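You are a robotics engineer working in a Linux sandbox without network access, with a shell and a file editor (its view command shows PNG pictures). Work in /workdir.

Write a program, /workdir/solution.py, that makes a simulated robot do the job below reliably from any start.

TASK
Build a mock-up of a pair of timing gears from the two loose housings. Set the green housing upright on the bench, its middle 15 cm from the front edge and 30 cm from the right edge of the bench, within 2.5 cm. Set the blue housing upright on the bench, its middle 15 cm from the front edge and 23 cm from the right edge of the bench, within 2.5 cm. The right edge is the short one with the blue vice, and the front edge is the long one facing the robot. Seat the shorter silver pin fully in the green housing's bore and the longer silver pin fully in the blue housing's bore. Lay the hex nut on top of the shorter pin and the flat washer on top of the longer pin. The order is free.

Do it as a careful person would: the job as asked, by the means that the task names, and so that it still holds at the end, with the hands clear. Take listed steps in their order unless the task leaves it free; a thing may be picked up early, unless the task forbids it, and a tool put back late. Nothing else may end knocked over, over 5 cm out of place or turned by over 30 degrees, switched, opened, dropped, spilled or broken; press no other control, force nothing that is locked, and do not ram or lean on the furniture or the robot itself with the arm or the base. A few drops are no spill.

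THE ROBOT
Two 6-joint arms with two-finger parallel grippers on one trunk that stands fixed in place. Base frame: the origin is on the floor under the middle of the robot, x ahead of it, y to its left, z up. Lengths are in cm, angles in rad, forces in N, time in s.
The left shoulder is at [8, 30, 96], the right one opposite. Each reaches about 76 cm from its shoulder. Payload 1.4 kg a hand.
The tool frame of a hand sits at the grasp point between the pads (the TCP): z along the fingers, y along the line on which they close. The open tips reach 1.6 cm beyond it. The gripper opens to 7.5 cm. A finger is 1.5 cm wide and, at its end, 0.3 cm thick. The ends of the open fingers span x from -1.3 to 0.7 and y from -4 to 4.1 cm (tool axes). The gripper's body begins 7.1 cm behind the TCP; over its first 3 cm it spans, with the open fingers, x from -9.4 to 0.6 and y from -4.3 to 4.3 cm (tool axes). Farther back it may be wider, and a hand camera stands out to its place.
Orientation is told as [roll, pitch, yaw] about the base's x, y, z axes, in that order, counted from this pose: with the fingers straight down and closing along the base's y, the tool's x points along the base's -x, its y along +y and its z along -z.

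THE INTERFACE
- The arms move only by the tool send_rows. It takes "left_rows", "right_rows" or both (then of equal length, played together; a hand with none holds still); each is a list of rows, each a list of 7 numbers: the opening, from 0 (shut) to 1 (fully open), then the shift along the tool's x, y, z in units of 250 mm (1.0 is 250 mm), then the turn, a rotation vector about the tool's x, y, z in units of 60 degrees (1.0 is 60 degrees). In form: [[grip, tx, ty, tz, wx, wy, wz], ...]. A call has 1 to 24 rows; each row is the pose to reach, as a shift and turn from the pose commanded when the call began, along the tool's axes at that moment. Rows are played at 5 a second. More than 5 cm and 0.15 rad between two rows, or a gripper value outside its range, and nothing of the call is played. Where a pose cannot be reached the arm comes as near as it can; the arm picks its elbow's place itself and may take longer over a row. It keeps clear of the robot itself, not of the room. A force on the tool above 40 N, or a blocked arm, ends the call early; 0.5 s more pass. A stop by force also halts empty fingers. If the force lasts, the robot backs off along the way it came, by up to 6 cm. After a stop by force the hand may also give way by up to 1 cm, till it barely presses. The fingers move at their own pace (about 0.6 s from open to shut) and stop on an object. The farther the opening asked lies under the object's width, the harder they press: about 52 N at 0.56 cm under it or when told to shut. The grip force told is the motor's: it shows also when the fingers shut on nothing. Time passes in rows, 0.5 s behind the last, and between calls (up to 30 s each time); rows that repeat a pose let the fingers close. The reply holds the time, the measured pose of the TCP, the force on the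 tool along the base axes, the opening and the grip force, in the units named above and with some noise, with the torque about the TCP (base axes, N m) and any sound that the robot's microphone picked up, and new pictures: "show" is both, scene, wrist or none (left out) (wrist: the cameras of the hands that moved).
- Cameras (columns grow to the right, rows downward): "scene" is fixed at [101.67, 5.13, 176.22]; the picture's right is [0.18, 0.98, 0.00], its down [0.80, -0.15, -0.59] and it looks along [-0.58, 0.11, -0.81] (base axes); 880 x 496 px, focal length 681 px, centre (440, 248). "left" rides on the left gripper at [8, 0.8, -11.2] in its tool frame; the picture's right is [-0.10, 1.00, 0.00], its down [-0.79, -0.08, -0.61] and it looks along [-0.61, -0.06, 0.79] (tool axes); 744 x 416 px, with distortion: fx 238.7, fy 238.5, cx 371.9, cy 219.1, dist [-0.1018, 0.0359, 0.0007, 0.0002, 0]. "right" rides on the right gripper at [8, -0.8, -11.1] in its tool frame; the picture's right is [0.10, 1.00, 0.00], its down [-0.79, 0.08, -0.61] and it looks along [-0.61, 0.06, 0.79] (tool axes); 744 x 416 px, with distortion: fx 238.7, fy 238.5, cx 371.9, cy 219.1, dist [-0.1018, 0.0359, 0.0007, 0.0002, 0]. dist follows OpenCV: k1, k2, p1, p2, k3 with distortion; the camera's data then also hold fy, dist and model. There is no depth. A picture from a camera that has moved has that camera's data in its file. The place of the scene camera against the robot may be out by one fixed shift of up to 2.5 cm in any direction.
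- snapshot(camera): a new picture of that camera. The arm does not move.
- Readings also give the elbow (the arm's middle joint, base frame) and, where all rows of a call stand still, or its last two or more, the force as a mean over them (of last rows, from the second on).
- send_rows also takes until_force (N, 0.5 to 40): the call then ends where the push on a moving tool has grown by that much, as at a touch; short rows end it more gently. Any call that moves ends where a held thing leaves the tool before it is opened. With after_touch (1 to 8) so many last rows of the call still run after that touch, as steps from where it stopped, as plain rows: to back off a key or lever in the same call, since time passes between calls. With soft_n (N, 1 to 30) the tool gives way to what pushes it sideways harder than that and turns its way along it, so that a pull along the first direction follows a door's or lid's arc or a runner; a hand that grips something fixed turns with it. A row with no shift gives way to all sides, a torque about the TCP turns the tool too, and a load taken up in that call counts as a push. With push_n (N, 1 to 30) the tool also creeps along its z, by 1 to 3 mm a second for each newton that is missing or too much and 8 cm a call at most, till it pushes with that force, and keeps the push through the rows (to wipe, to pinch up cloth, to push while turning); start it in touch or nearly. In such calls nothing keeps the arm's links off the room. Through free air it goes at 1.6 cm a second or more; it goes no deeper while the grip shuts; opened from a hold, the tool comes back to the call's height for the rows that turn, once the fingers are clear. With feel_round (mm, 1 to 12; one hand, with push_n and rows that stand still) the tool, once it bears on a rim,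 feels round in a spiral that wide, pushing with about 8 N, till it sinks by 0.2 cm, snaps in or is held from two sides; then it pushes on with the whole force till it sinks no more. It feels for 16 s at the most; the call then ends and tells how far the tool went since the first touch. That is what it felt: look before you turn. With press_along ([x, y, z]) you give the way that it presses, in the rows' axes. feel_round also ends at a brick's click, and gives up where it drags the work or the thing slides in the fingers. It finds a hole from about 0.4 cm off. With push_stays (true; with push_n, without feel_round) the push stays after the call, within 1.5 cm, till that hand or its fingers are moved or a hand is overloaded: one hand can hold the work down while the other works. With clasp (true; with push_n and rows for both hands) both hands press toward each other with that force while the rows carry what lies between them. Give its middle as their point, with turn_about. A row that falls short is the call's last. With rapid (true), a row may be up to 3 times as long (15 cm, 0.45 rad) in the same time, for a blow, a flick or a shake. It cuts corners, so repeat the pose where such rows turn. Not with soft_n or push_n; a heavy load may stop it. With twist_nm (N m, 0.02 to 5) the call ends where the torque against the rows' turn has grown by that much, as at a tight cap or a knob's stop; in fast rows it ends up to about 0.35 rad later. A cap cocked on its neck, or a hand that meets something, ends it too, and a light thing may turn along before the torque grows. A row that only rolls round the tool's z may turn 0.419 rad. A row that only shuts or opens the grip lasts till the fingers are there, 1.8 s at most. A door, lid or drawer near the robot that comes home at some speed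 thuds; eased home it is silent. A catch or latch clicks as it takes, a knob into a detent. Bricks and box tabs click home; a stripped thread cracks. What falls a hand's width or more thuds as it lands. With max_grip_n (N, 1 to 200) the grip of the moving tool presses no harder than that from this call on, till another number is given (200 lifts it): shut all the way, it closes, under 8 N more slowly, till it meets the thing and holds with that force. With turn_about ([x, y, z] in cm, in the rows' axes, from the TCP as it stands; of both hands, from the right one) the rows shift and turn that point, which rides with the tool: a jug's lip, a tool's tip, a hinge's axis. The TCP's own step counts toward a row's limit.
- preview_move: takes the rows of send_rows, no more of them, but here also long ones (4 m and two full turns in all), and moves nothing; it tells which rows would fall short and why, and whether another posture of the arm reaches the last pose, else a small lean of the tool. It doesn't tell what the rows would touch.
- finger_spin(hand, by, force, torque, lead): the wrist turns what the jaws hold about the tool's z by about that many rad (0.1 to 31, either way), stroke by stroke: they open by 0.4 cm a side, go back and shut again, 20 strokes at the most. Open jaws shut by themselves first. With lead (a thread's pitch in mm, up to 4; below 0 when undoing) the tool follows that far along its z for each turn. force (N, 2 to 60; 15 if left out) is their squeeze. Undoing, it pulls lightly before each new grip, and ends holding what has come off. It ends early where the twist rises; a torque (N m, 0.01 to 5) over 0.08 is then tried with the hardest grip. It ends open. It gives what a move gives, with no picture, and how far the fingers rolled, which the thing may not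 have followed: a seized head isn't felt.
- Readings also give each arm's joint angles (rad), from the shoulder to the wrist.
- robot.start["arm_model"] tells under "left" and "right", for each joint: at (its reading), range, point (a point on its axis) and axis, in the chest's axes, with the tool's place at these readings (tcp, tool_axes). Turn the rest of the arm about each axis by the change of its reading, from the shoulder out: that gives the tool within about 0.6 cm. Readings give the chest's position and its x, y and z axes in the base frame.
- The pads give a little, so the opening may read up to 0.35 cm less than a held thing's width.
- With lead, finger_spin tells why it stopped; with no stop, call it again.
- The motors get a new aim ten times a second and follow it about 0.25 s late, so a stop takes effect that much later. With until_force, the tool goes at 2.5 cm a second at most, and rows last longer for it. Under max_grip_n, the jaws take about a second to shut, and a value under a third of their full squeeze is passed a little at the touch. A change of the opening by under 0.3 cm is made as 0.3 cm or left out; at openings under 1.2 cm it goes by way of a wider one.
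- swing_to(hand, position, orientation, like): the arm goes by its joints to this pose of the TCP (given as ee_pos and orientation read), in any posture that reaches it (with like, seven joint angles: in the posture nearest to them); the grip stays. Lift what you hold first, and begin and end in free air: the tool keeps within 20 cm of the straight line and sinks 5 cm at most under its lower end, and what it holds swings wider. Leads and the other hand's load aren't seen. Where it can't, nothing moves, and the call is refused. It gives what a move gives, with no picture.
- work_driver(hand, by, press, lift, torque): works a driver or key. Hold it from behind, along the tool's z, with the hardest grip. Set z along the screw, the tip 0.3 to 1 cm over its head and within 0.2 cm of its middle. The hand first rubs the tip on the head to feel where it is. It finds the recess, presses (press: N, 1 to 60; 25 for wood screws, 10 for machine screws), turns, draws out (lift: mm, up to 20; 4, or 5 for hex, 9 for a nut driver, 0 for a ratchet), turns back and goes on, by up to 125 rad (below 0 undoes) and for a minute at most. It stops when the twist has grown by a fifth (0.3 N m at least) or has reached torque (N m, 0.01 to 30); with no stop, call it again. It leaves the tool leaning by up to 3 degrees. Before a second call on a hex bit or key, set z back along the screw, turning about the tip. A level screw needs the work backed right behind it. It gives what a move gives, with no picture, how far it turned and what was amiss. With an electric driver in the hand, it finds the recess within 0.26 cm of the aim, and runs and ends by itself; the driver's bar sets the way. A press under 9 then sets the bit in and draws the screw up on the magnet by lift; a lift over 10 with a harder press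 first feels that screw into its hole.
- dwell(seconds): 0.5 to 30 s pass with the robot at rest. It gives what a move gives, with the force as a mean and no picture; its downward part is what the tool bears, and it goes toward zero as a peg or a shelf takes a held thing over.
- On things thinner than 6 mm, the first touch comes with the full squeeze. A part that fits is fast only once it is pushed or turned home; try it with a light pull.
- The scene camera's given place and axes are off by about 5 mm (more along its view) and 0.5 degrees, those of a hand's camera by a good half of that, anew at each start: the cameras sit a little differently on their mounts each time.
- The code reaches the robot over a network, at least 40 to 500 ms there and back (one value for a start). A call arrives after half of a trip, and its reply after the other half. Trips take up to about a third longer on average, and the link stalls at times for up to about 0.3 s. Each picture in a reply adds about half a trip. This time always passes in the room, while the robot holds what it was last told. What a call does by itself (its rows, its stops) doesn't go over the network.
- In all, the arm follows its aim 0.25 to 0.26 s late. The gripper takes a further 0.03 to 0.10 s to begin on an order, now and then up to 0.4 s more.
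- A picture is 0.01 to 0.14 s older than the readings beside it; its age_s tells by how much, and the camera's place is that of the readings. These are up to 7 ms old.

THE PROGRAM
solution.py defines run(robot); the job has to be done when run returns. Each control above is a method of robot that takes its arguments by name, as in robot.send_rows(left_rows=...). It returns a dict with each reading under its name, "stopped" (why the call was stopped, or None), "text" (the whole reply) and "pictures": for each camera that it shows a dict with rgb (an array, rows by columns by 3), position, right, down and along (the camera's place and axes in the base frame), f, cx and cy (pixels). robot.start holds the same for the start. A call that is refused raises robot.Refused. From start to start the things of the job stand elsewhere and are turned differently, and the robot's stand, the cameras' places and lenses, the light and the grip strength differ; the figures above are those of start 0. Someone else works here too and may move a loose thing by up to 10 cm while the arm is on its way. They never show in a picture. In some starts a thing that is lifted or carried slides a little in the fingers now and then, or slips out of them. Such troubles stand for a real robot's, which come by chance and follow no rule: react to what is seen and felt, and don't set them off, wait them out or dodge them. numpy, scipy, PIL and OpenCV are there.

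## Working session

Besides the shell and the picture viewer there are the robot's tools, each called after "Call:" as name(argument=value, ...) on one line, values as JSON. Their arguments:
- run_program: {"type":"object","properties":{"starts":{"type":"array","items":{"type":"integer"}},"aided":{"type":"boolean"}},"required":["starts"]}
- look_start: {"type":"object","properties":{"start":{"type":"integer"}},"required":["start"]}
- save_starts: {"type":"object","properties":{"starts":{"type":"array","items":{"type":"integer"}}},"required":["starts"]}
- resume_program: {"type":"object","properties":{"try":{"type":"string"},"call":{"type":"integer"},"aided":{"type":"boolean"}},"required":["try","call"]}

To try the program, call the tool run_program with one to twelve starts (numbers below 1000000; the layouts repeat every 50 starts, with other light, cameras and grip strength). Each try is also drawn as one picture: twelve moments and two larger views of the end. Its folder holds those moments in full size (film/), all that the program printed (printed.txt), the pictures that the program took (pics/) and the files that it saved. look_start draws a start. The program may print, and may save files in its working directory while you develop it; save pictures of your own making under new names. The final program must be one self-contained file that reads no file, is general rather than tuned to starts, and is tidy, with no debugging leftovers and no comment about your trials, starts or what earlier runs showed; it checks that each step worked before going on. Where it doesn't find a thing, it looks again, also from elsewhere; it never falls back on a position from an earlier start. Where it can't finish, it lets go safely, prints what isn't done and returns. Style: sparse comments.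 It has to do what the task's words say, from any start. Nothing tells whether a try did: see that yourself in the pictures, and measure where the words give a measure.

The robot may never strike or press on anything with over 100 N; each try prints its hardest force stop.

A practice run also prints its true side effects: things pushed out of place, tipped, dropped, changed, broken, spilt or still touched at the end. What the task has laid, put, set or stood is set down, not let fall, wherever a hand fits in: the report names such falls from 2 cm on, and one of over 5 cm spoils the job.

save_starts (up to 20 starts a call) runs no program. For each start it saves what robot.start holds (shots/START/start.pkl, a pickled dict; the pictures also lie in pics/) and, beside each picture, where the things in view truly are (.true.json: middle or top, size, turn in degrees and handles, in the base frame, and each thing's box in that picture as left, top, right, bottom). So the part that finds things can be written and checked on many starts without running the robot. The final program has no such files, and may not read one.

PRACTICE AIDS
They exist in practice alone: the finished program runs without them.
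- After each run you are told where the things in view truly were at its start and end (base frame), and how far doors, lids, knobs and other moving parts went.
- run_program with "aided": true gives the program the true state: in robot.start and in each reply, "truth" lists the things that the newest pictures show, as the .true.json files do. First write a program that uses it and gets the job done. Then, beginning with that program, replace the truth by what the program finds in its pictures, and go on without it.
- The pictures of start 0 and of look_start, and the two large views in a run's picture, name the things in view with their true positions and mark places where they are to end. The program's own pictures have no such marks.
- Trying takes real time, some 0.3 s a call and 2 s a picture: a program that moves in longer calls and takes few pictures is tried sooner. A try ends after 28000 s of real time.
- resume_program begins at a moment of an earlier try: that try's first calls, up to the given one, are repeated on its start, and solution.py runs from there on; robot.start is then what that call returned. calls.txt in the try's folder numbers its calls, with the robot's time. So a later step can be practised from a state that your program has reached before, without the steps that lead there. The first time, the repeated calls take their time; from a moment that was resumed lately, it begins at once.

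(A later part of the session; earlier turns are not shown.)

```bash
cd /workdir; cat src/h_job.py; cat dev/hook.py; cat tmp/lib.py
```

```text
# ---------------------------------------------------------------- the job

class Trouble(Exception):
    pass


class Job(World):
    LEAN = 0.24

    def obstacles(self, *but):
        known = [part for part in self.parts if part.known and part.holder is None and part not in but]
        return np.vstack([[[0, 0, 0, 0]]] + [columns(part.kind, *self.pose(part)) for part in known])

    def travel(self, arm, p, R):
        """Takes the empty hand over everything to this pose, once the other hand is out of the way."""
        for other in self.arms:
            if other is not arm and norm(p - self.rest(arm)) > 4:
                self.park(other)
        here, turned = arm.pose()
        high = BENCH + 10
        path = []
        if here[2] < high - 2:
            path.append((here + UP * 2.5, turned))
            path.append((arm.within_reach(np.r_[here[:2], high], turned), turned))
        if p[2] < high and norm((p - here)[:2]) > 4:
            path.append((arm.within_reach(np.r_[p[:2], high], R), R))
        if not arm.follow(path + [(p, R)], 3.5):
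            raise Trouble(f"the {arm.name} arm met something")

    def rest(self, arm):
        return np.array([27, arm.pivots[0, 1] * 1.1, BENCH + 18])

    def park(self, arm):
        if norm(arm.pose()[0] - self.rest(arm)) > 4:
            self.travel(arm, self.rest(arm), hand_turn(0, 0.1))

    def nearest_arm(self, spot):
        return min(self.arms, key=lambda arm: norm(spot - arm.pivots[0]))

    def peer(self, spot, swing=0.0, back=0.0, arm=None, height=10):
        """Looks at a spot with a hand's camera, so that it shows short of the fingertips."""
        arm = arm or self.nearest_arm(spot)
        for tilt in np.arange(0.1 + back, 0.9, 0.08):
            R = hand_turn(arm.bearing(spot) + swing, tilt)
            eye, ray = R @ [8, 0, -11.2], R @ [-5.5, 0, 12.8]
            p = spot - eye + ray * (height + eye[2] + BENCH - spot[2]) / ray[2]
            if arm.margin(p, R) > 0.15:
                break
        arm.grip = 1.0
        self.travel(arm, arm.within_reach(p, R), R)
        return self.look(arm)

    def overview(self):
        for arm in self.arms:
            self.park(arm)
        return self.look()

    def area(self):
        return self.corner - 2, self.corner + [30, 72]

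    def sweep(self):
        """Views along the front of the bench."""
        for arm, y in zip(np.repeat(self.arms, 2), (10, 28, 52, 34)):
            yield self.peer(on_bench(self.corner + [11, y]), arm=arm, height=13)

    def survey(self):
        """Finds the bench's corner and all parts, and tells the pins apart."""
        housings, pins = self.parts[:2], self.parts[2:4]
        scene = self.overview()
        for part in housings:
            self.search(scene, part, [28, -45], [66, 45])
        spots = np.array([self.place(part)[:2] for part in housings if part.known] or [[48, -16], [48, 16]])
        inside = spots.min(0) - 2
        front = find_edge([scene], 0, inside[0], (inside[1], inside[1] + 45))
        self.corner = np.array([front or inside[0] - 8, spots[:, 1].mean() - 31])
        for part in self.parts[2:]:
            self.search(scene, part, self.corner - [3, 8], self.corner + [30, 72])
        views = []
        for view in self.sweep():
            views.append(view)
            for part in self.parts:
                if not part.known:
                    self.search(view, part, *self.area())
        for part in housings:
            self.make_sure(part)
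        self.aim(scene, self.estimate.x)
        inside = np.min([self.place(part)[:2] for part in housings], 0) - 2
        front = find_edge(views + [scene], 0, inside[0], (inside[1], inside[1] + 45))
        right = front and find_edge(views + [scene], 1, inside[1], (front + 2, front + 24))
        if right is None:
            raise Trouble("the bench's edges were not found")
        self.corner = np.array([front, right])
        for part in self.parts[2:]:
            self.make_sure(part)
        for pin in pins:
            if self.estimate.sd(pin.name)[2] > 0.13:
                self.peer(self.place(pin) + UP * 2, back=0.3)
        pins.sort(key=lambda pin: self.place(pin)[2])
        self.say("corner", self.corner, "pins", np.array([[self.place(pin)[2] - BENCH, self.estimate.sd(pin.name)[2]] for pin in pins]).ravel())
        for pin, kind in zip(pins, PINS):
            self.name_pin(pin, kind)

    def name_pin(self, pin, kind):
        estimate, i = self.estimate, self.estimate.at[pin.name][2]
        estimate.x[i] += SIZE[pin.kind][1] - SIZE[kind][1]
        estimate.x, estimate.cov = estimate.fit(lambda x: x[[i]] - BENCH, [pin.name], estimate.x, 0.1)
        estimate.x[i], estimate.cov[i], estimate.cov[:, i] = BENCH, 0, 0
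        pin.kind = kind

    def make_sure(self, part):
        if not (part.known and part.sightings):
            self.find(part)

    def confirm(self, part):
        """Looks closely at where the part should be, from up to three sides; follows it if it is nearby."""
        for swing, back in ((0, 0), (0.6, 0.3), (-0.6, 0.15)):
            spot = self.place(part)
            view = self.peer(on_bench(spot) + UP * (spot[2] - BENCH + SIZE[part.kind][1] / 2), swing, back)
            if part in view.seen:
                return True
            low, high = self.area()
            self.search(view, part, np.maximum(spot[:2] - 13, low), np.minimum(spot[:2] + 13, high))
        part.rejected.append(on_bench(self.place(part)))
        part.known = False
        return False

    def find(self, part):
        """Searches ever more widely until a close view shows the part."""
        self.say("find", part.kind)
        if part.known and self.confirm(part):
            return
        for _ in range(2):
            for _ in range(2):
                if not self.search(self.overview(), part, *self.area()):
                    break
                if self.confirm(part):
                    return
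            for view in self.sweep():
                if self.search(view, part, *self.area()) and self.confirm(part):
                    return
            part.rejected.clear()
        raise Trouble(f"the {part.kind} was not found")

    def goal(self, part):
        if part.kind in HOUSINGS:
            return on_bench(self.corner + FROM_EDGES[part.kind])
        below = self.part(GOES_ON[part.kind])
        return self.place(below) + UP * (0 if part.kind in PINS else SIZE[below.kind][1])

    def in_place(self, part):
        if not part.known or part.holder or (part.kind in GOES_ON and not self.in_place(self.part(GOES_ON[part.kind]))):
            return False
        miss = self.place(part) - self.goal(part)
        return norm(miss[:2]) < (1.3 if part.kind in HOUSINGS else 0.7) and abs(miss[2]) < 0.3

    def plan(self, part, goal):
        """The arm, its tilt and its yaws for taking the part and for setting it down."""
        (foot, R), best = self.pose(part), (np.inf,)
        base = [self.part(GOES_ON[part.kind])] if part.kind in GOES_ON else []
        back = self.corner[0] + 26
        for arm in self.arms:
            for tilt in np.radians(np.arange(10, 56, 5)):
                if 1.5 * tilt ** 2 > best[0]:
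                    break
                yaws = arm.bearing(foot) + np.radians(np.arange(-70, 71, 10))
                if part.kind == "nut":
                    yaws = np.arctan2(R[1, 0], R[0, 0]) + np.radians(np.arange(0, 360, 60))
                take = best_yaw(arm, part.kind, foot, tilt, yaws, self.obstacles(part), back)
                yaws = arm.bearing(goal) + np.radians(np.arange(-60, 61, 10))
                put = take and best_yaw(arm, part.kind, goal, tilt, yaws, self.obstacles(part, *base), back)
                if put and take[0] + put[0] + 1.5 * tilt ** 2 < best[0]:
                    best = take[0] + put[0] + 1.5 * tilt ** 2, arm, tilt, take[1], put[1]
        if len(best) == 1:
            raise Trouble(f"no hand can take the {part.kind} to its place")
        self.say("plan", part.kind, best[1].name, np.degrees(best[2:]), "cost %.2f" % best[0])
        return best[1:]

    def take(self, part, arm, tilt, yaw, trusted):
        """Grips the part; gives False, with nothing touched, if it doesn't show where it should be."""
        def pose(lift=0.0):
            p, R = grip_pose(part.kind, self.place(part), yaw, tilt)
            return p + UP * lift, R

        arm.grip = 1.0
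        p, R = pose()
        self.travel(arm, arm.within_reach(np.r_[p[:2], BENCH + 8.5], R), R)
        if part not in self.look(arm).seen and not trusted or norm(pose()[0] - p) > 1.5:
            return False
        arm.grip = (width(part.kind) + 2.6) / 7.5
        if not arm.follow([pose(3.0), pose(1.3)], 1.2):
            raise Trouble(f"the hand met something above the {part.kind}")
        if part not in self.look(arm).seen and not trusted:
            return False
        arm.grip = (width(part.kind) + 1.6) / 7.5
        arm.shift([pose(0.3)])
        n = len(self.robot.calls)
        if part.kind == "washer":
            arm.settle(*pose(-0.1), 0.15, 0.08, 0.5)
        else:
            arm.settle(*pose(), 0.12, 0.12, 0.25)
        self.say("at", arm.pose()[0] - pose()[0], len(self.robot.calls) - n)
        arm.set_grip(0, GRIP[part.kind][3])
        self.say("grip", arm.opening)
        if abs(arm.opening - width(part.kind) + 0.1) > 0.3:
            self.back_off(arm, part)
            raise Trouble(f"the grip missed the {part.kind}")
        self.hold(part, arm)
        return True

    def back_off(self, arm, part):
        arm.set_grip(width(part.kind) + 1.6)
        p, R = arm.pose()
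        arm.follow([(p + UP * 1.5, R), (p + UP * 2.5 - 1.5 * R[:, 2], R)], 0.8)
        arm.grip = 1.0

    def aimed(self, part, foot, yaw, lean=0.0):
        """The tool's pose that stands the held part there, tipped by lean over its edge nearest the hand."""
        (tool, turned), (p, R) = part.holder.pose(), self.pose(part)
        righting = np.cross(R[:, 2], UP)
        upright = rot(righting / max(1, norm(righting) / 0.6)) @ turned
        upright = rot(UP * wrap(yaw - np.arctan2(upright[1, 1], upright[0, 1]) + np.pi / 2)) @ upright
        edge = rot(UP * yaw) @ [-SIZE[part.kind][0], 0, 0]
        tip = rot(rot(UP * yaw) @ [0, -lean, 0])
        return foot + edge - tip @ (upright @ turned.T @ (p - tool) + edge), tip @ upright

    def check_grip(self, part):
        arm = part.holder
        if arm.opening < width(part.kind) - 0.6:
            self.say("slipped", arm.opening)
            self.let_go(part, BENCH)
            self.estimate.fade(part.name, 1, [1, 1, 0, 0, 0, 0])
            part.sightings, part.turn_known = 0, False
            raise Trouble(f"the {part.kind} slipped out")

    def carry(self, part, p, R):
        """Lifts the part and takes it, as low as the other parts allow, to this pose of the tool."""
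        arm = part.holder
        (tool, turned), (foot, stands) = arm.pose(), self.pose(part)
        radius = 3.4 if part.kind in HOUSINGS else SIZE[part.kind][0]
        load = (foot + np.vstack([ring(radius, 0, 3).reshape(-1, 3), [0, 0, 0]]) @ stands.T - tool) @ turned
        balls = np.vstack([hand_balls(arm.opening), np.c_[load, np.zeros(len(load))]])
        path = route((tool, turned), (p, R), balls, self.obstacles(), tool[2] + 1.5)
        self.say("route", np.array([p[2] - tool[2] for p, _ in path]).max())
        done = arm.follow([(tool + UP * 0.7, turned)] + path + [(p, R)], 1.6)
        self.check_grip(part)
        if not done:
            raise Trouble(f"the {part.kind} met something on the way")

    def watch(self, part):
        view = self.look(part.holder)
        self.check_grip(part)
        return view

    def release(self, part, level):
        arm = part.holder
        self.check_grip(part)
        self.say("down", self.place(part) - self.goal(part))
        self.let_go(part, level)
        self.back_off(arm, part)
        self.estimate.fade(arm.blocks[1], 0, arm.SWAY)
        seen = part in self.look(arm).seen
        self.say("left", self.place(part) - self.goal(part), seen)

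    def set_down(self, part, yaw):
        arm = part.holder

        def pose(lift):
            return self.aimed(part, self.goal(part) + UP * lift, yaw)

        self.carry(part, *pose(1.3))
        self.watch(part)
        if part.kind in HOUSINGS:
            arm.shift([pose(0.4)])
            arm.settle(*pose(0), 0.3, 0.08, 1)
        else:
            arm.shift([pose(0.6)])
            self.watch(part)
            arm.settle(*pose(0.4), 0.1)
            arm.settle(*pose(0.05), 0.15, 0.08, 1, 4)
        self.release(part, self.goal(part)[2])

    def insert(self, pin, yaw):
        """Dips the leaning pin's edge in the bore, draws it to the wall, which centres the housing, and rights it."""
        arm, housing = pin.holder, self.part(GOES_ON[pin.kind])
        rim, outward = SIZE[housing.kind][1], rot(UP * yaw)[:, 0]

        def pose(out, lift, lean=self.LEAN):
            return self.aimed(pin, self.place(housing) + outward * out + UP * (rim + lift), yaw, lean)

        def height():
            return self.place(pin)[2] - BENCH

        def rel():
            p, R = self.pose(pin)
            return (p - 1.25 * unit(outward - R[:, 2] * (outward @ R[:, 2])) + 1.25 * outward - self.place(housing) - UP * rim) @ rot(UP * yaw)

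        self.carry(pin, *pose(0.45, 1.2))
        for out in (0.45, 0.6, 0.35, 0.7):
            self.watch(pin)
            arm.shift([pose(out, 0.5)])
            self.watch(pin)
            n = len(self.robot.calls)
            arm.settle(*pose(out, 0.25), 0.12)
            self.say("hover", rel(), len(self.robot.calls) - n)
            arm.settle(*pose(out, -0.25), 0.3, 0.1, 1, 3)
            self.say("dip", rel())
            arm.settle(*pose(-0.2, -0.65), 0.2, 0.15, 1, 4)
            self.say("swept", rel())
            if height() < rim - 0.05:
                arm.shift([pose(-0.3, -1.0, self.LEAN / 2), pose(-0.3, -1.5, 0)], 0.25)
                self.say("upright", rel())
            self.check_grip(pin)
            if height() < rim - 0.5:
                arm.settle(*pose(0, -rim, 0), 0.4, 0.12, 1)
                if height() < 0.35:
                    self.estimate.replace(housing.name, lambda x: np.r_[self.pose(pin, x)[0][:2], BENCH, 0, 0, x[self.estimate.at[housing.name][5]]],
                                          [pin.name, housing.name] + arm.blocks, [0.3, 0.3, 0, 0, 0, 0.15])
                    return self.release(pin, BENCH)
            p, R = arm.pose()
            arm.follow([(p + UP * (rim + 1.6 - height()), R)], 0.4)
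            self.check_grip(pin)
            self.estimate.fade(housing.name, 1, [0.4, 0.4, 0, 0, 0, 0.15])
            self.estimate.fade(pin.name, 1, [0.1, 0, 0.1, 0, 0.04, 0])
            self.estimate.fade(arm.blocks[1], 0, arm.SWAY)
            arm.follow([pose(0.45, 1.2)], 0.6)
        raise Trouble(f"the {pin.kind} pin doesn't go in")

    def move(self, part):
        self.make_sure(part)
        for trusted in (False, False, True):
            arm, tilt, take, put = self.plan(part, self.goal(part))
            if self.take(part, arm, tilt, take, trusted):
                return self.insert(part, put) if part.kind in PINS else self.set_down(part, put)
            self.find(part)

    def say(self, *a):
        pass

    def work(self):
        self.survey()
        for _ in range(12):
            todo = [kind for kind in ("blue", "green", "long", "short", "nut", "washer") if not self.in_place(self.part(kind))]
            if not todo:
                break
            try:
                self.move(self.part(todo[0]))
            except Trouble as trouble:
                self.say("TROUBLE", trouble)
                if any(part.holder for part in self.parts) or "not found" in str(trouble):
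                    raise
        self.peer(self.place(self.part("long")) + UP * 4, height=13)
        for arm in self.arms:
            self.park(arm)


def run(robot):
    try:
        Job(robot).work()
    except Trouble as trouble:
        print("Not done:", trouble)


# ======== dev hook
import pickle, copy, traceback, time
np.set_printoptions(precision=2, suppress=True, linewidth=200)
NAMES={'spare bearing housing':'green','chipped bearing housing':'blue','short aluminium pin':'short','aluminium pin':'long','nut':'nut','washer':'washer'}
class Tap:
    def __init__(s, robot):
        s.r=robot; s.start=robot.start; s.Refused=robot.Refused; s.calls=[]; s.truth={}; s.npic=0; s.take(s.start)
    def take(s, rep):
        for t in rep.get('truth') or []:
            if t['name'] in NAMES: s.truth[NAMES[t['name']]]=t
        s.last=rep
    def __getattr__(s, name):
        def call(**kw):
            rep=getattr(s.r,name)(**kw); s.take(rep)
            small={k:v for k,v in rep.items() if k not in('pictures','truth')}
            s.calls.append((name,kw,small,{k:(t['centre'],t.get('tilt'),t.get('yaw')) for k,t in s.truth.items()}))
            if rep['stopped']: OUT.append('   !! stopped call %d: %s'%(len(s.calls),rep['stopped']))
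            return rep
        return call
OUT=[];LOOKS=[]
def _say(s,*a):
    t=s.robot.truth; extra=''
    cur=getattr(s,'_cur',None)
    if cur and t and cur in t:
        c=np.array(t[cur]['centre'],float)
        ref=np.array(t[GOES_ON[cur]]['centre'],float) if cur in GOES_ON else np.zeros(3)
        extra=' | T %s z%.2f tilt %s'%((c-ref)[:2],c[2]-82-SIZE[cur][1]/2,t[cur].get('tilt'))
    OUT.append('%d '%len(s.robot.calls)+' '.join('%.2f'%x if isinstance(x,float) else str(x) for x in a)+extra)
Job.say=_say
_take=Job.take
def take(s,part,*a,**k):
    s._cur=part.kind; return _take(s,part,*a,**k)
Job.take=take
NOTES=[]
World.note=lambda s,v,p,sc,su,sh,k:NOTES.append('%s%s %.2f/%.1f'%(p.kind[:2],'*' if su<0 else '',sc,su))
_look=World.look
def state(s):
    r=s.robot; s.robot=None
    for a in s.arms:a.robot=None
    def plain(o): return {k:(v.name if isinstance(v,(Arm,Part)) else v) for k,v in o.__dict__.items() if k not in('estimate','robot')}
    d=copy.deepcopy(dict(est=s.estimate.__dict__,arms=[plain(a) for a in s.arms],parts=[plain(p) for p in s.parts],corner=s.corner))
    s.robot=r
    for a in s.arms:a.robot=r
    return d
def look(s,arm=None,picture=None):
    if NOTES: OUT.append('     found '+' '.join(NOTES)); NOTES.clear()
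    st=state(s); p0=arm.pose()[0] if arm else 0
    v=_look(s,arm,picture)
    pic=picture or s.robot.last['pictures'][arm.name if arm else 'scene']
    LOOKS.append(dict(state=st,arm=arm and arm.name,call=len(s.robot.calls),truth=copy.deepcopy(s.robot.truth),pic={**pic,'rgb':cv2.imencode('.png',pic['rgb'])[1]},rep={k:x for k,x in s.robot.last.items() if k not in('pictures','truth')}))
    OUT.append('     L%d %s %s jump %s'%(len(LOOKS)-1,arm.name[0] if arm else 's',' '.join(NOTES),arm.pose()[0]-p0 if arm else '')); NOTES.clear()
    return v
World.look=look
_run=run
def run(robot):
    tap=Tap(robot);t0=time.process_time()
    try: _run(tap)
    except Exception:
        OUT.append(traceback.format_exc()); print(OUT[-1][-600:])
    st={k:v for k,v in robot.start.items()}
    pickle.dump(dict(start=st,calls=tap.calls,looks=LOOKS),open('log.pkl','wb'))
    open('out.txt','w').write('\n'.join(OUT)+'\n')
    T=tap.truth
    if len(T)==6:
        b=[t for t in robot.start['truth'] if 'bench' in t['name']][0]['top'];c={k:np.array(t['centre'],float) for k,t in T.items()}
        print(' '.join('%s %.1f'%(k,norm(c[k][:2]-[b[0]-14,b[1]-60]-FROM_EDGES[k])) for k in HOUSINGS),' '.join('%s %.1f z%.1f'%(k,norm((c[k]-c[o])[:2]),c[k][2]-82) for k,o in GOES_ON.items()))
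    print('calls',len(tap.calls),'looks',len(LOOKS),'cpu %.0f'%(time.process_time()-t0))
import pickle,json,sys,time,glob,copy
exec(''.join(open(f).read() for f in sorted(glob.glob('/workdir/src/[a-z]_*.py'))))
np.set_printoptions(precision=2,suppress=True,linewidth=220)
NAMES={'spare bearing housing':'green','chipped bearing housing':'blue','short aluminium pin':'short','aluminium pin':'long','nut':'nut','washer':'washer'}
class Fake: pass
def load(run):
    L=pickle.load(open(glob.glob('/workdir/runs/'+run+'*/log.pkl')[0],'rb'));r=Fake();r.start=L['start'];return L,Job(r)
def picture(l): return {**l['pic'],'rgb':cv2.imdecode(l['pic']['rgb'],1)}
def restore(W,l):
    d=copy.deepcopy(l['state']);W.estimate.__dict__.update(d['est']);W.corner=d['corner']
    arms={a.name:a for a in W.arms}
    for a,s in zip(W.arms,d['arms']): a.__dict__.update(s)
    for p,s in zip(W.parts,d['parts']):
        p.__dict__.update(s);p.holder=arms.get(p.holder)
    return arms.get(l['arm'])
def commands(L,W):
    out=[];cur={a.name:a.chain(a.q)[:2] for a in W.arms};qc={a.name:a.q.copy() for a in W.arms}
    for i,(name,kw,rep,T) in enumerate(L['calls']):
        for a in W.arms:
            rows=kw.get(a.name+'_rows')
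            if not rows: continue
            p0,R0=cur[a.name];Q=[]
            for r in rows:
                p,R=p0+R0@np.array(r[1:4])*25,R0@rot(np.array(r[4:])*np.pi/3)
                qc[a.name]=a.solve(p,R,qc[a.name],as_read=True)[0];Q.append(qc[a.name])
            cur[a.name]=p,R;q0=a.q.copy();a.read(rep)
            out.append(dict(i=i+1,arm=a.name,Q=np.array(Q),q0=q0,q=a.q.copy(),rep=rep,kw=kw,T=T))
    return out
```

```bash
cd /workdir; ls runs | tail -20; for s in 3 13 18; do echo == $s; grep -v '^     L' runs/011_start$s/out.txt | head -90; done; cat tmp/show.py; cat tmp/t_det.py
```

```text
002_start0
003_start13
003_start3
006_start13
007_start13
008_start13
009_start13
010_start13
011_start13
011_start18
011_start3
== 3
     found gr* 0.91/-1.0 gr 0.91/0.0 bl* 0.90/-1.0 bl 0.91/0.5 pi* 0.83/-1.0 pi 0.84/0.2 pi* 0.83/-1.0 pi 0.86/0.4 nu* 0.66/-1.0 nu 0.63/0.2 wa* 0.78/-1.0 wa 0.77/0.3
12 corner [ 18.74 -30.59] pins [-0.48  0.06  0.29  0.08]
12 plan blue right [30.   11.44 38.9 ] cost 0.43
19 at [-0.04  0.02 -0.07] 1 | T [ 39.7 -16.7] z-0.05 tilt 0
20 grip 3.56 | T [ 39.7 -16.7] z0.05 tilt 0
20 route 1.50 | T [ 39.7 -16.7] z0.05 tilt 0
28 down [0.24 0.22 0.17] | T [33.2 -7.6] z0.05 tilt 1
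31 left [0.23 0.47 0.  ] True | T [33.1 -7.6] z-0.05 tilt 0
31 plan green left [ 40.     2.59 -47.8 ] cost 0.90 | T [33.1 -7.6] z-0.05 tilt 0
38 at [-0.03  0.02  0.03] 1 | T [42.3 10.4] z0.00 tilt 0
39 grip 4.00 | T [42.3 10.5] z0.00 tilt 0
39 route 1.50 | T [42.3 10.5] z0.00 tilt 0
47 down [ 0.05 -0.15  0.18] | T [33.6 -1. ] z0.10 tilt 1
50 left [0.39 0.49 0.  ] True | T [34.  -0.6] z0.00 tilt 0
50 plan long right [35.   -0.82 39.98] cost 0.94 | T [34.  -0.6] z0.00 tilt 0
56 at [0.02 0.04 0.09] 0 | T [ 20.3 -15.4] z-0.05 tilt 0
57 grip 2.38 | T [ 20.3 -15.4] z-0.05 tilt 0
57 route 3.34 | T [ 20.3 -15.4] z-0.05 tilt 0
63 hover [0.46 0.06 0.39] 1 | T [-0.2  0. ] z2.95 tilt 14
64 dip [ 0.28 -0.1  -0.28] | T [-0.2 -0.2] z2.25 tilt 13
68 swept [-0.57 -0.01 -1.06] | T [-0.3 -0.3] z1.45 tilt 10
69 upright [-0.1  -0.03 -1.6 ] | T [0. 0.] z0.65 tilt 1
70 down [0.  0.  0.1] | T [0. 0.] z0.05 tilt 0
73 left [0.11 0.02 0.  ] True | T [0. 0.] z-0.05 tilt 0
73 plan short left [ 35.     1.87 -46.8 ] cost 0.96 | T [0. 0.] z-0.05 tilt 0
80 at [-0.03  0.02  0.02] 1 | T [11.2 24.1] z0.00 tilt 0
81 grip 2.38 | T [11.2 24.1] z0.00 tilt 0
81 route 3.04 | T [11.2 24.1] z0.00 tilt 0
89 hover [ 0.42 -0.07  0.14] 3 | T [-0.2  0.1] z2.20 tilt 14
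92 dip [ 0.48  0.02 -0.12] | T [0. 0.] z1.90 tilt 14
94 swept [-0.12 -0.02 -0.76] | T [-0.4  0.4] z1.30 tilt 15
95 upright [-1.53 -0.01 -1.74] | T [0. 0.] z0.00 tilt 1
100 down [0.   0.   0.19] | T [0.1 0. ] z0.00 tilt 0
103 left [ 0.04 -0.13  0.  ] True | T [0.1 0. ] z0.00 tilt 0
103 plan nut left [ 10.   266.81 -46.84] cost 0.80 | T [0.1 0. ] z0.00 tilt 0
109 at [ 0.1  -0.    0.08] 1 | T [ 7.  -4.8] z0.00 tilt 0
110 grip 1.55 | T [ 7.  -4.8] z0.00 tilt 0
110 route 5.80 | T [ 7.  -4.8] z0.00 tilt 0
117 down [0.04 0.02 0.1 ] | T [ 0.  -0.1] z4.80 tilt 1
120 left [ 0.04 -0.1   0.  ] True | T [-0.1 -0.1] z4.80 tilt 0
120 plan washer left [ 45.    0.7 -53.7] cost 1.09 | T [-0.1 -0.1] z4.80 tilt 0
122 find washer | T [ 0.1 -5.8] z-0.03 tilt 0
124 plan washer left [ 45.     0.7  -53.68] cost 1.09 | T [ 0.1 -5.8] z-0.03 tilt 0
126 find washer | T [ 0.1 -5.8] z-0.03 tilt 0
     found wa* 0.78/-1.0 wa 0.83/0.2
136 plan washer left [ 15.   -57.38 -53.66] cost 0.10 | T [ 0.1 -5.8] z-0.03 tilt 0
147 at [ 0.03 -0.05  0.15] 5 | T [ 0.1 -5.8] z-0.03 tilt 0
148 grip 2.27 | T [ 0.  -5.9] z-0.03 tilt 0
148 route 6.70 | T [ 0.  -5.9] z-0.03 tilt 0
158 down [ 0.03 -0.03  0.08] | T [0.1 0.1] z5.78 tilt 0
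161 left [ 0.02 -0.07  0.  ] True | T [0.1 0.1] z5.67 tilt 0
== 13
     found gr* 0.88/-1.0 gr 0.88/0.3 bl* 0.88/-1.0 bl 0.88/0.2 pi* 0.78/-1.0 pi 0.80/0.3 pi* 0.62/-1.0 pi 0.62/0.1 nu* 0.77/-1.0 nu 0.65/0.3 wa* 0.88/-1.0 wa 0.85/0.3
12 corner [ 17.54 -30.56] pins [-0.6   0.06  0.56  0.12]
12 plan blue right [45.    0.32 40.22] cost 0.99
19 at [-0.03 -0.05 -0.05] 1 | T [ 48.1 -15.2] z-0.05 tilt 0
20 grip 3.58 | T [ 48.1 -15.3] z0.05 tilt 0
20 route 1.50 | T [ 48.1 -15.3] z0.05 tilt 0
25 down [-0.04  0.01 -0.12] | T [33.1 -8. ] z-0.25 tilt 1
28 left [0.02 0.08 0.  ] False | T [33.1 -8. ] z-82.05 tilt 0
28 plan green left [ 45.    -5.08 -49.01] cost 1.08 | T [33.1 -8. ] z-82.05 tilt 0
35 at [-0.01  0.05  0.09] 1 | T [47.8 10. ] z0.00 tilt 0
36 grip 3.98 | T [47.8 10. ] z0.00 tilt 0
36 route 1.50 | T [47.8 10. ] z0.00 tilt 0
40 down [ 0.06 -0.13  0.08] | T [33.5 -1.1] z0.00 tilt 1
43 left [ 0.05 -0.11  0.  ] False | T [54.1 25.6] z-82.00 tilt 180
43 plan long right [35.    6.41 40.42] cost 1.07 | T [54.1 25.6] z-82.00 tilt 180
53 at [-0.01 -0.   -0.06] 4 | T [24.9  2.5] z-0.05 tilt 0
54 grip 2.38 | T [24.9  2.5] z0.05 tilt 0
54 route 3.36 | T [24.9  2.5] z0.05 tilt 0
60 hover [0.33 0.09 0.26] 1 | T [-0.3 -0.2] z2.75 tilt 15
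61 dip [ 0.42  0.02 -0.18] | T [-0.2 -0.1] z2.25 tilt 14
62 swept [-0.37  0.06 -0.96] | T [-0.8 -0.7] z1.45 tilt 14
63 upright [-0.13 -0.08 -1.27] | T [-0.1 -0.2] z0.95 tilt 3
64 down [ 0.    0.   -0.17] | T [-0.1 -0.4] z-0.25 tilt 0
67 left [0. 0. 0.] False | T [ 2.6 41.3] z-83.55 tilt 90
67 plan short left [ 35.     0.98 -49.24] cost 0.99 | T [ 2.6 41.3] z-83.55 tilt 90
74 at [ 0.03  0.   -0.05] 1 | T [  0.3 -12.8] z0.00 tilt 0
75 grip 2.37 | T [  0.3 -12.8] z0.00 tilt 0
75 route 3.06 | T [  0.3 -12.8] z0.00 tilt 0
81 hover [0.41 0.02 0.34] 1 | T [-20.8 -26.5] z2.30 tilt 14
82 dip [ 0.34 -0.11 -0.21] | T [-20.8 -26.5] z1.70 tilt 13
83 swept [-0.33 -0.05 -0.62] | T [-21.2 -26. ] z1.30 tilt 11
84 upright [-0.36  0.1  -1.51] | T [-20.8 -26.3] z0.20 tilt 1
86 down [0.   0.   0.05] | T [-20.5 -26.7] z-0.20 tilt 1
89 left [0. 0. 0.] False | T [ -6.1 -32.6] z-83.10 tilt 90
89 plan nut right [40.   41.34 47.57] cost 1.22 | T [ -6.1 -32.6] z-83.10 tilt 90
96 at [-0.11 -0.01 -0.03] 1 | T [-5.7  1.3] z0.00 tilt 0
97 grip 1.54 | T [-5.8  1.4] z0.00 tilt 0
97 route 5.80 | T [-5.8  1.4] z0.00 tilt 0
108 down [-0.05 -0.03  0.06] | T [-14.5   5.8] z4.70 tilt 0
111 left [-0.06 -0.02  0.  ] False | T [-14.6   5.8] z-82.00 tilt 0
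111 plan washer left [ 15.   -87.46 -55.24] cost 1.59 | T [-14.6   5.8] z-82.00 tilt 0
122 at [ 0.01 -0.03  0.34] 5 | T [ 10.6 -34. ] z-0.03 tilt 0
123 grip 2.26 | T [ 10.2 -34.1] z-0.03 tilt 0
123 route 6.70 | T [ 10.2 -34.1] z-0.03 tilt 0
132 down [0.05 0.02 0.03] | T [ -2.7 -41.6] z5.47 tilt 1
135 left [0.05 0.02 0.  ] False | T [ -2.7 -41.3] z-82.03 tilt 180
135 plan nut right [10.   43.73 47.7 ] cost 0.48 | T [ -2.7 -41.3] z-82.03 tilt 180
138 find nut | T [-14.6   5.8] z-82.00 tilt 0
     found nu* 0.57/-1.0 nu 0.51/0.2
     found nu* 0.63/-1.0 nu 0.46/0.2
     found nu* 0.53/-1.0 nu 0.46/0.9
     found nu* 0.81/-1.0 nu 0.76/0.6
     found nu* 0.81/-1.0 nu 0.73/0.3
     found nu* 0.73/-1.0 nu 0.61/0.4
     found nu* 0.75/-1.0 nu 0.67/0.2
     found nu* 0.84/-1.0 nu 0.79/0.4
159 plan nut left [ 25.   303.94 -49.3 ] cost 0.29 | T [-14.6   5.8] z-82.00 tilt 0
162 find nut | T [-14.6   5.8] z-82.00 tilt 0
165 plan nut left [ 25.   304.59 -49.31] cost 0.29 | T [-14.6   5.8] z-82.00 tilt 0
172 at [-0.03 -0.01 -0.11] 1 | T [-14.6   5.8] z-82.00 tilt 0
173 grip 0.00 | T [-14.6   5.8] z-82.00 tilt 0
175 TROUBLE the grip missed the nut | T [-14.6   5.8] z-82.00 tilt 0
175 plan nut left [ 25.   304.59 -49.31] cost 0.29 | T [-14.6   5.8] z-82.00 tilt 0
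177 find nut | T [-14.6   5.8] z-82.00 tilt 0
180 plan nut right [10.   74.26 47.7 ] cost 0.27 | T [-14.6   5.8] z-82.00 tilt 0
182 find nut | T [-14.6   5.8] z-82.00 tilt 0
184 plan nut right [10.   75.67 47.7 ] cost 0.24 | T [-14.6   5.8] z-82.00 tilt 0
190 at [-0.04 -0.01 -0.03] 1 | T [-14.6   5.8] z-82.00 tilt 0
191 grip 0.00 | T [-14.6   5.8] z-82.00 tilt 0
193 TROUBLE the grip missed the nut | T [-14.6   5.8] z-82.00 tilt 0
193 plan nut right [10.   75.67 47.7 ] cost 0.24 | T [-14.6   5.8] z-82.00 tilt 0
195 find nut | T [-14.6   5.8] z-82.00 tilt 0
197 plan nut right [10.   74.66 47.7 ] cost 0.22 | T [-14.6   5.8] z-82.00 tilt 0
199 find nut | T [-14.6   5.8] z-82.00 tilt 0
201 plan nut right [10.   75.47 47.7 ] cost 0.23 | T [-14.6   5.8] z-82.00 tilt 0
207 at [-0.01 -0.07  0.09] 1 | T [-14.6   5.8] z-82.00 tilt 0
208 grip 0.00 | T [-14.6   5.8] z-82.00 tilt 0
210 TROUBLE the grip missed the nut | T [-14.6   5.8] z-82.00 tilt 0
210 plan nut right [10.   75.47 47.7 ] cost 0.23 | T [-14.6   5.8] z-82.00 tilt 0
212 find nut | T [-14.6   5.8] z-82.00 tilt 0
214 plan nut right [10.   74.64 47.7 ] cost 0.22 | T [-14.6   5.8] z-82.00 tilt 0
216 find nut | T [-14.6   5.8] z-82.00 tilt 0
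218 plan nut left [ 10.  301.5 -49.3] cost 0.05 | T [-14.6   5.8] z-82.00 tilt 0
225 at [-0.02  0.02 -0.11] 1 | T [-14.6   5.8] z-82.00 tilt 0
226 grip 0.00 | T [-14.6   5.8] z-82.00 tilt 0
228 TROUBLE the grip missed the nut | T [-14.6   5.8] z-82.00 tilt 0
228 plan nut left [ 10.  301.5 -49.3] cost 0.05 | T [-14.6   5.8] z-82.00 tilt 0
230 find nut | T [-14.6   5.8] z-82.00 tilt 0
233 plan nut left [ 10.   305.02 -49.3 ] cost 0.06 | T [-14.6   5.8] z-82.00 tilt 0
236 find nut | T [-14.6   5.8] z-82.00 tilt 0
== 18
     found gr* 0.88/-1.0 gr 0.88/0.1 bl* 0.87/-1.0 bl 0.90/0.4 pi* 0.78/-1.0 pi 0.86/0.0 pi* 0.65/-1.0 pi 0.67/0.0 nu* 0.78/-1.0 nu 0.79/0.3 wa* 0.52/-1.0 wa 0.73/0.8
# show.py run idx... [crop] : logged looks with the fitted outlines
exec(open('/workdir/tmp/lib.py').read());sys.path.insert(0,'/workdir/tmp');from mont import mont
def draw(W,v,pic,z=1,box=None,dots=True):
    im=np.ascontiguousarray(pic['rgb'][...,::-1]);x0,y0,x1,y1=box or (0,0,im.shape[1],im.shape[0])
    im=cv2.resize(im[y0:y1,x0:x1],None,fx=z,fy=z,interpolation=cv2.INTER_CUBIC)
    for part,(p,R) in v.solids.items() if dots else []:
        P=(p+outline(part.kind,(v.eye-p)@R,part.turn_known)@R.T)[:,1::2].reshape(-1,3);P=P[v.shows(P,part)]
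        for u in (v.project(P)-[x0,y0]+.5)*z-.5: cv2.circle(im,tuple(int(round(k)) for k in u),0 if z<2 else 1,(0,255,255) if part in v.seen else (0,0,255),-1)
    return im
if __name__=='__main__':
    L,W=load(sys.argv[1]);ims=[];opts=[a for a in sys.argv[2:] if not a.isdigit()]
    for i in [int(a) for a in sys.argv[2:] if a.isdigit()]:
        l=L['looks'][i];arm=restore(W,l);pic=picture(l);v=W.look(arm,pic)
        im=draw(W,v,pic,3,(272,90,472,270),'raw' not in opts) if 'crop' in opts else cv2.resize(draw(W,v,pic,dots='raw' not in opts),(744,416))
        if arm: im=np.ascontiguousarray(im[::-1,::-1])
        cv2.putText(im,str(i),(4,16),0,.6,(0,0,255),2);ims.append(im)
    cv2.imwrite('/workdir/tmp/a.png',mont(ims,min(len(ims),3 if 'crop' in opts else 2)))
import pickle,json,sys,time
exec(''.join(open(f'src/{n}.py').read() for n in('a_head','b_view','c_find')))
np.set_printoptions(precision=2,suppress=True,linewidth=200)
NAMES={'spare bearing housing':'green','chipped bearing housing':'blue','short aluminium pin':'short','aluminium pin':'long','nut':'nut','washer':'washer'}
S=[s+k for k in(0,50,100) for s in range(20)]
def load(s):
    st=pickle.load(open(f'shots/{s}/start.pkl','rb'));tr=json.load(open(f'shots/{s%50}/pics/000_scene.true.json'))['things']
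    T={NAMES[t['name']]:on_bench(t['centre']) for t in tr if t['name'] in NAMES}
    b=[t for t in tr if 'bench' in t['name']][0]['top'];return st,T,np.array([b[0]-14,b[1]-60])
if __name__=='__main__':
  out={}
  for s in S:
    st,T,c=load(s);v=View(st['pictures']['scene']);t0=time.time()
    off=None;row={}
    for k in('green','blue','short','long','nut','washer'):
        P,sc=scan(v,k,c-2,c+[34,70])
        if off is None: off=P[np.argmax(sc)]-T[k]
        d=norm(P-T[k]-off);oth=np.min([norm(P-T[o]-off)-(3.5 if o in HOUSINGS else 1.5) for o in T if o!=k],0)
        i=np.argmax(np.where(d<1.5,sc,-9));j=np.argmax(np.where((d>3)&(oth>0),sc,-9));l=np.argmax(np.where((d>3)&(oth<=0),sc,-9))
        row[k]=(sc[i],sc[j],sc[l],*(P[j]-on_bench(c))[:2])
    out[s]=row
  print(time.time()-t0)
  for k in row:
    A=np.array([out[s][k] for s in S]);print(k,'true',np.percentile(A[:,0],[0,5,20,50]),'false',np.percentile(A[:,1],[50,80,95,100]),'others',np.percentile(A[:,2],[50,100]))
    for s,a in zip(S,A):
        if a[0]<a[1]+.08: print('   ',s,a)
```

```bash
cd /workdir; python3 tmp/show.py 011_start18 0 1 2 3 4 raw; cp tmp/a.png tmp/a18.png; python3 tmp/show.py 011_start3 0 1 2 3 4 raw; cat tmp/mont.py
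```

```text
import cv2,numpy as np,sys
def mont(ims,cols,scale=1):
    ims=[cv2.resize(i,None,fx=scale,fy=scale,interpolation=cv2.INTER_AREA if scale<1 else cv2.INTER_CUBIC) if scale!=1 else i for i in ims]
    while len(ims)%cols: ims.append(np.zeros_like(ims[0]))
    return np.vstack([np.hstack(ims[i:i+cols]) for i in range(0,len(ims),cols)])
```

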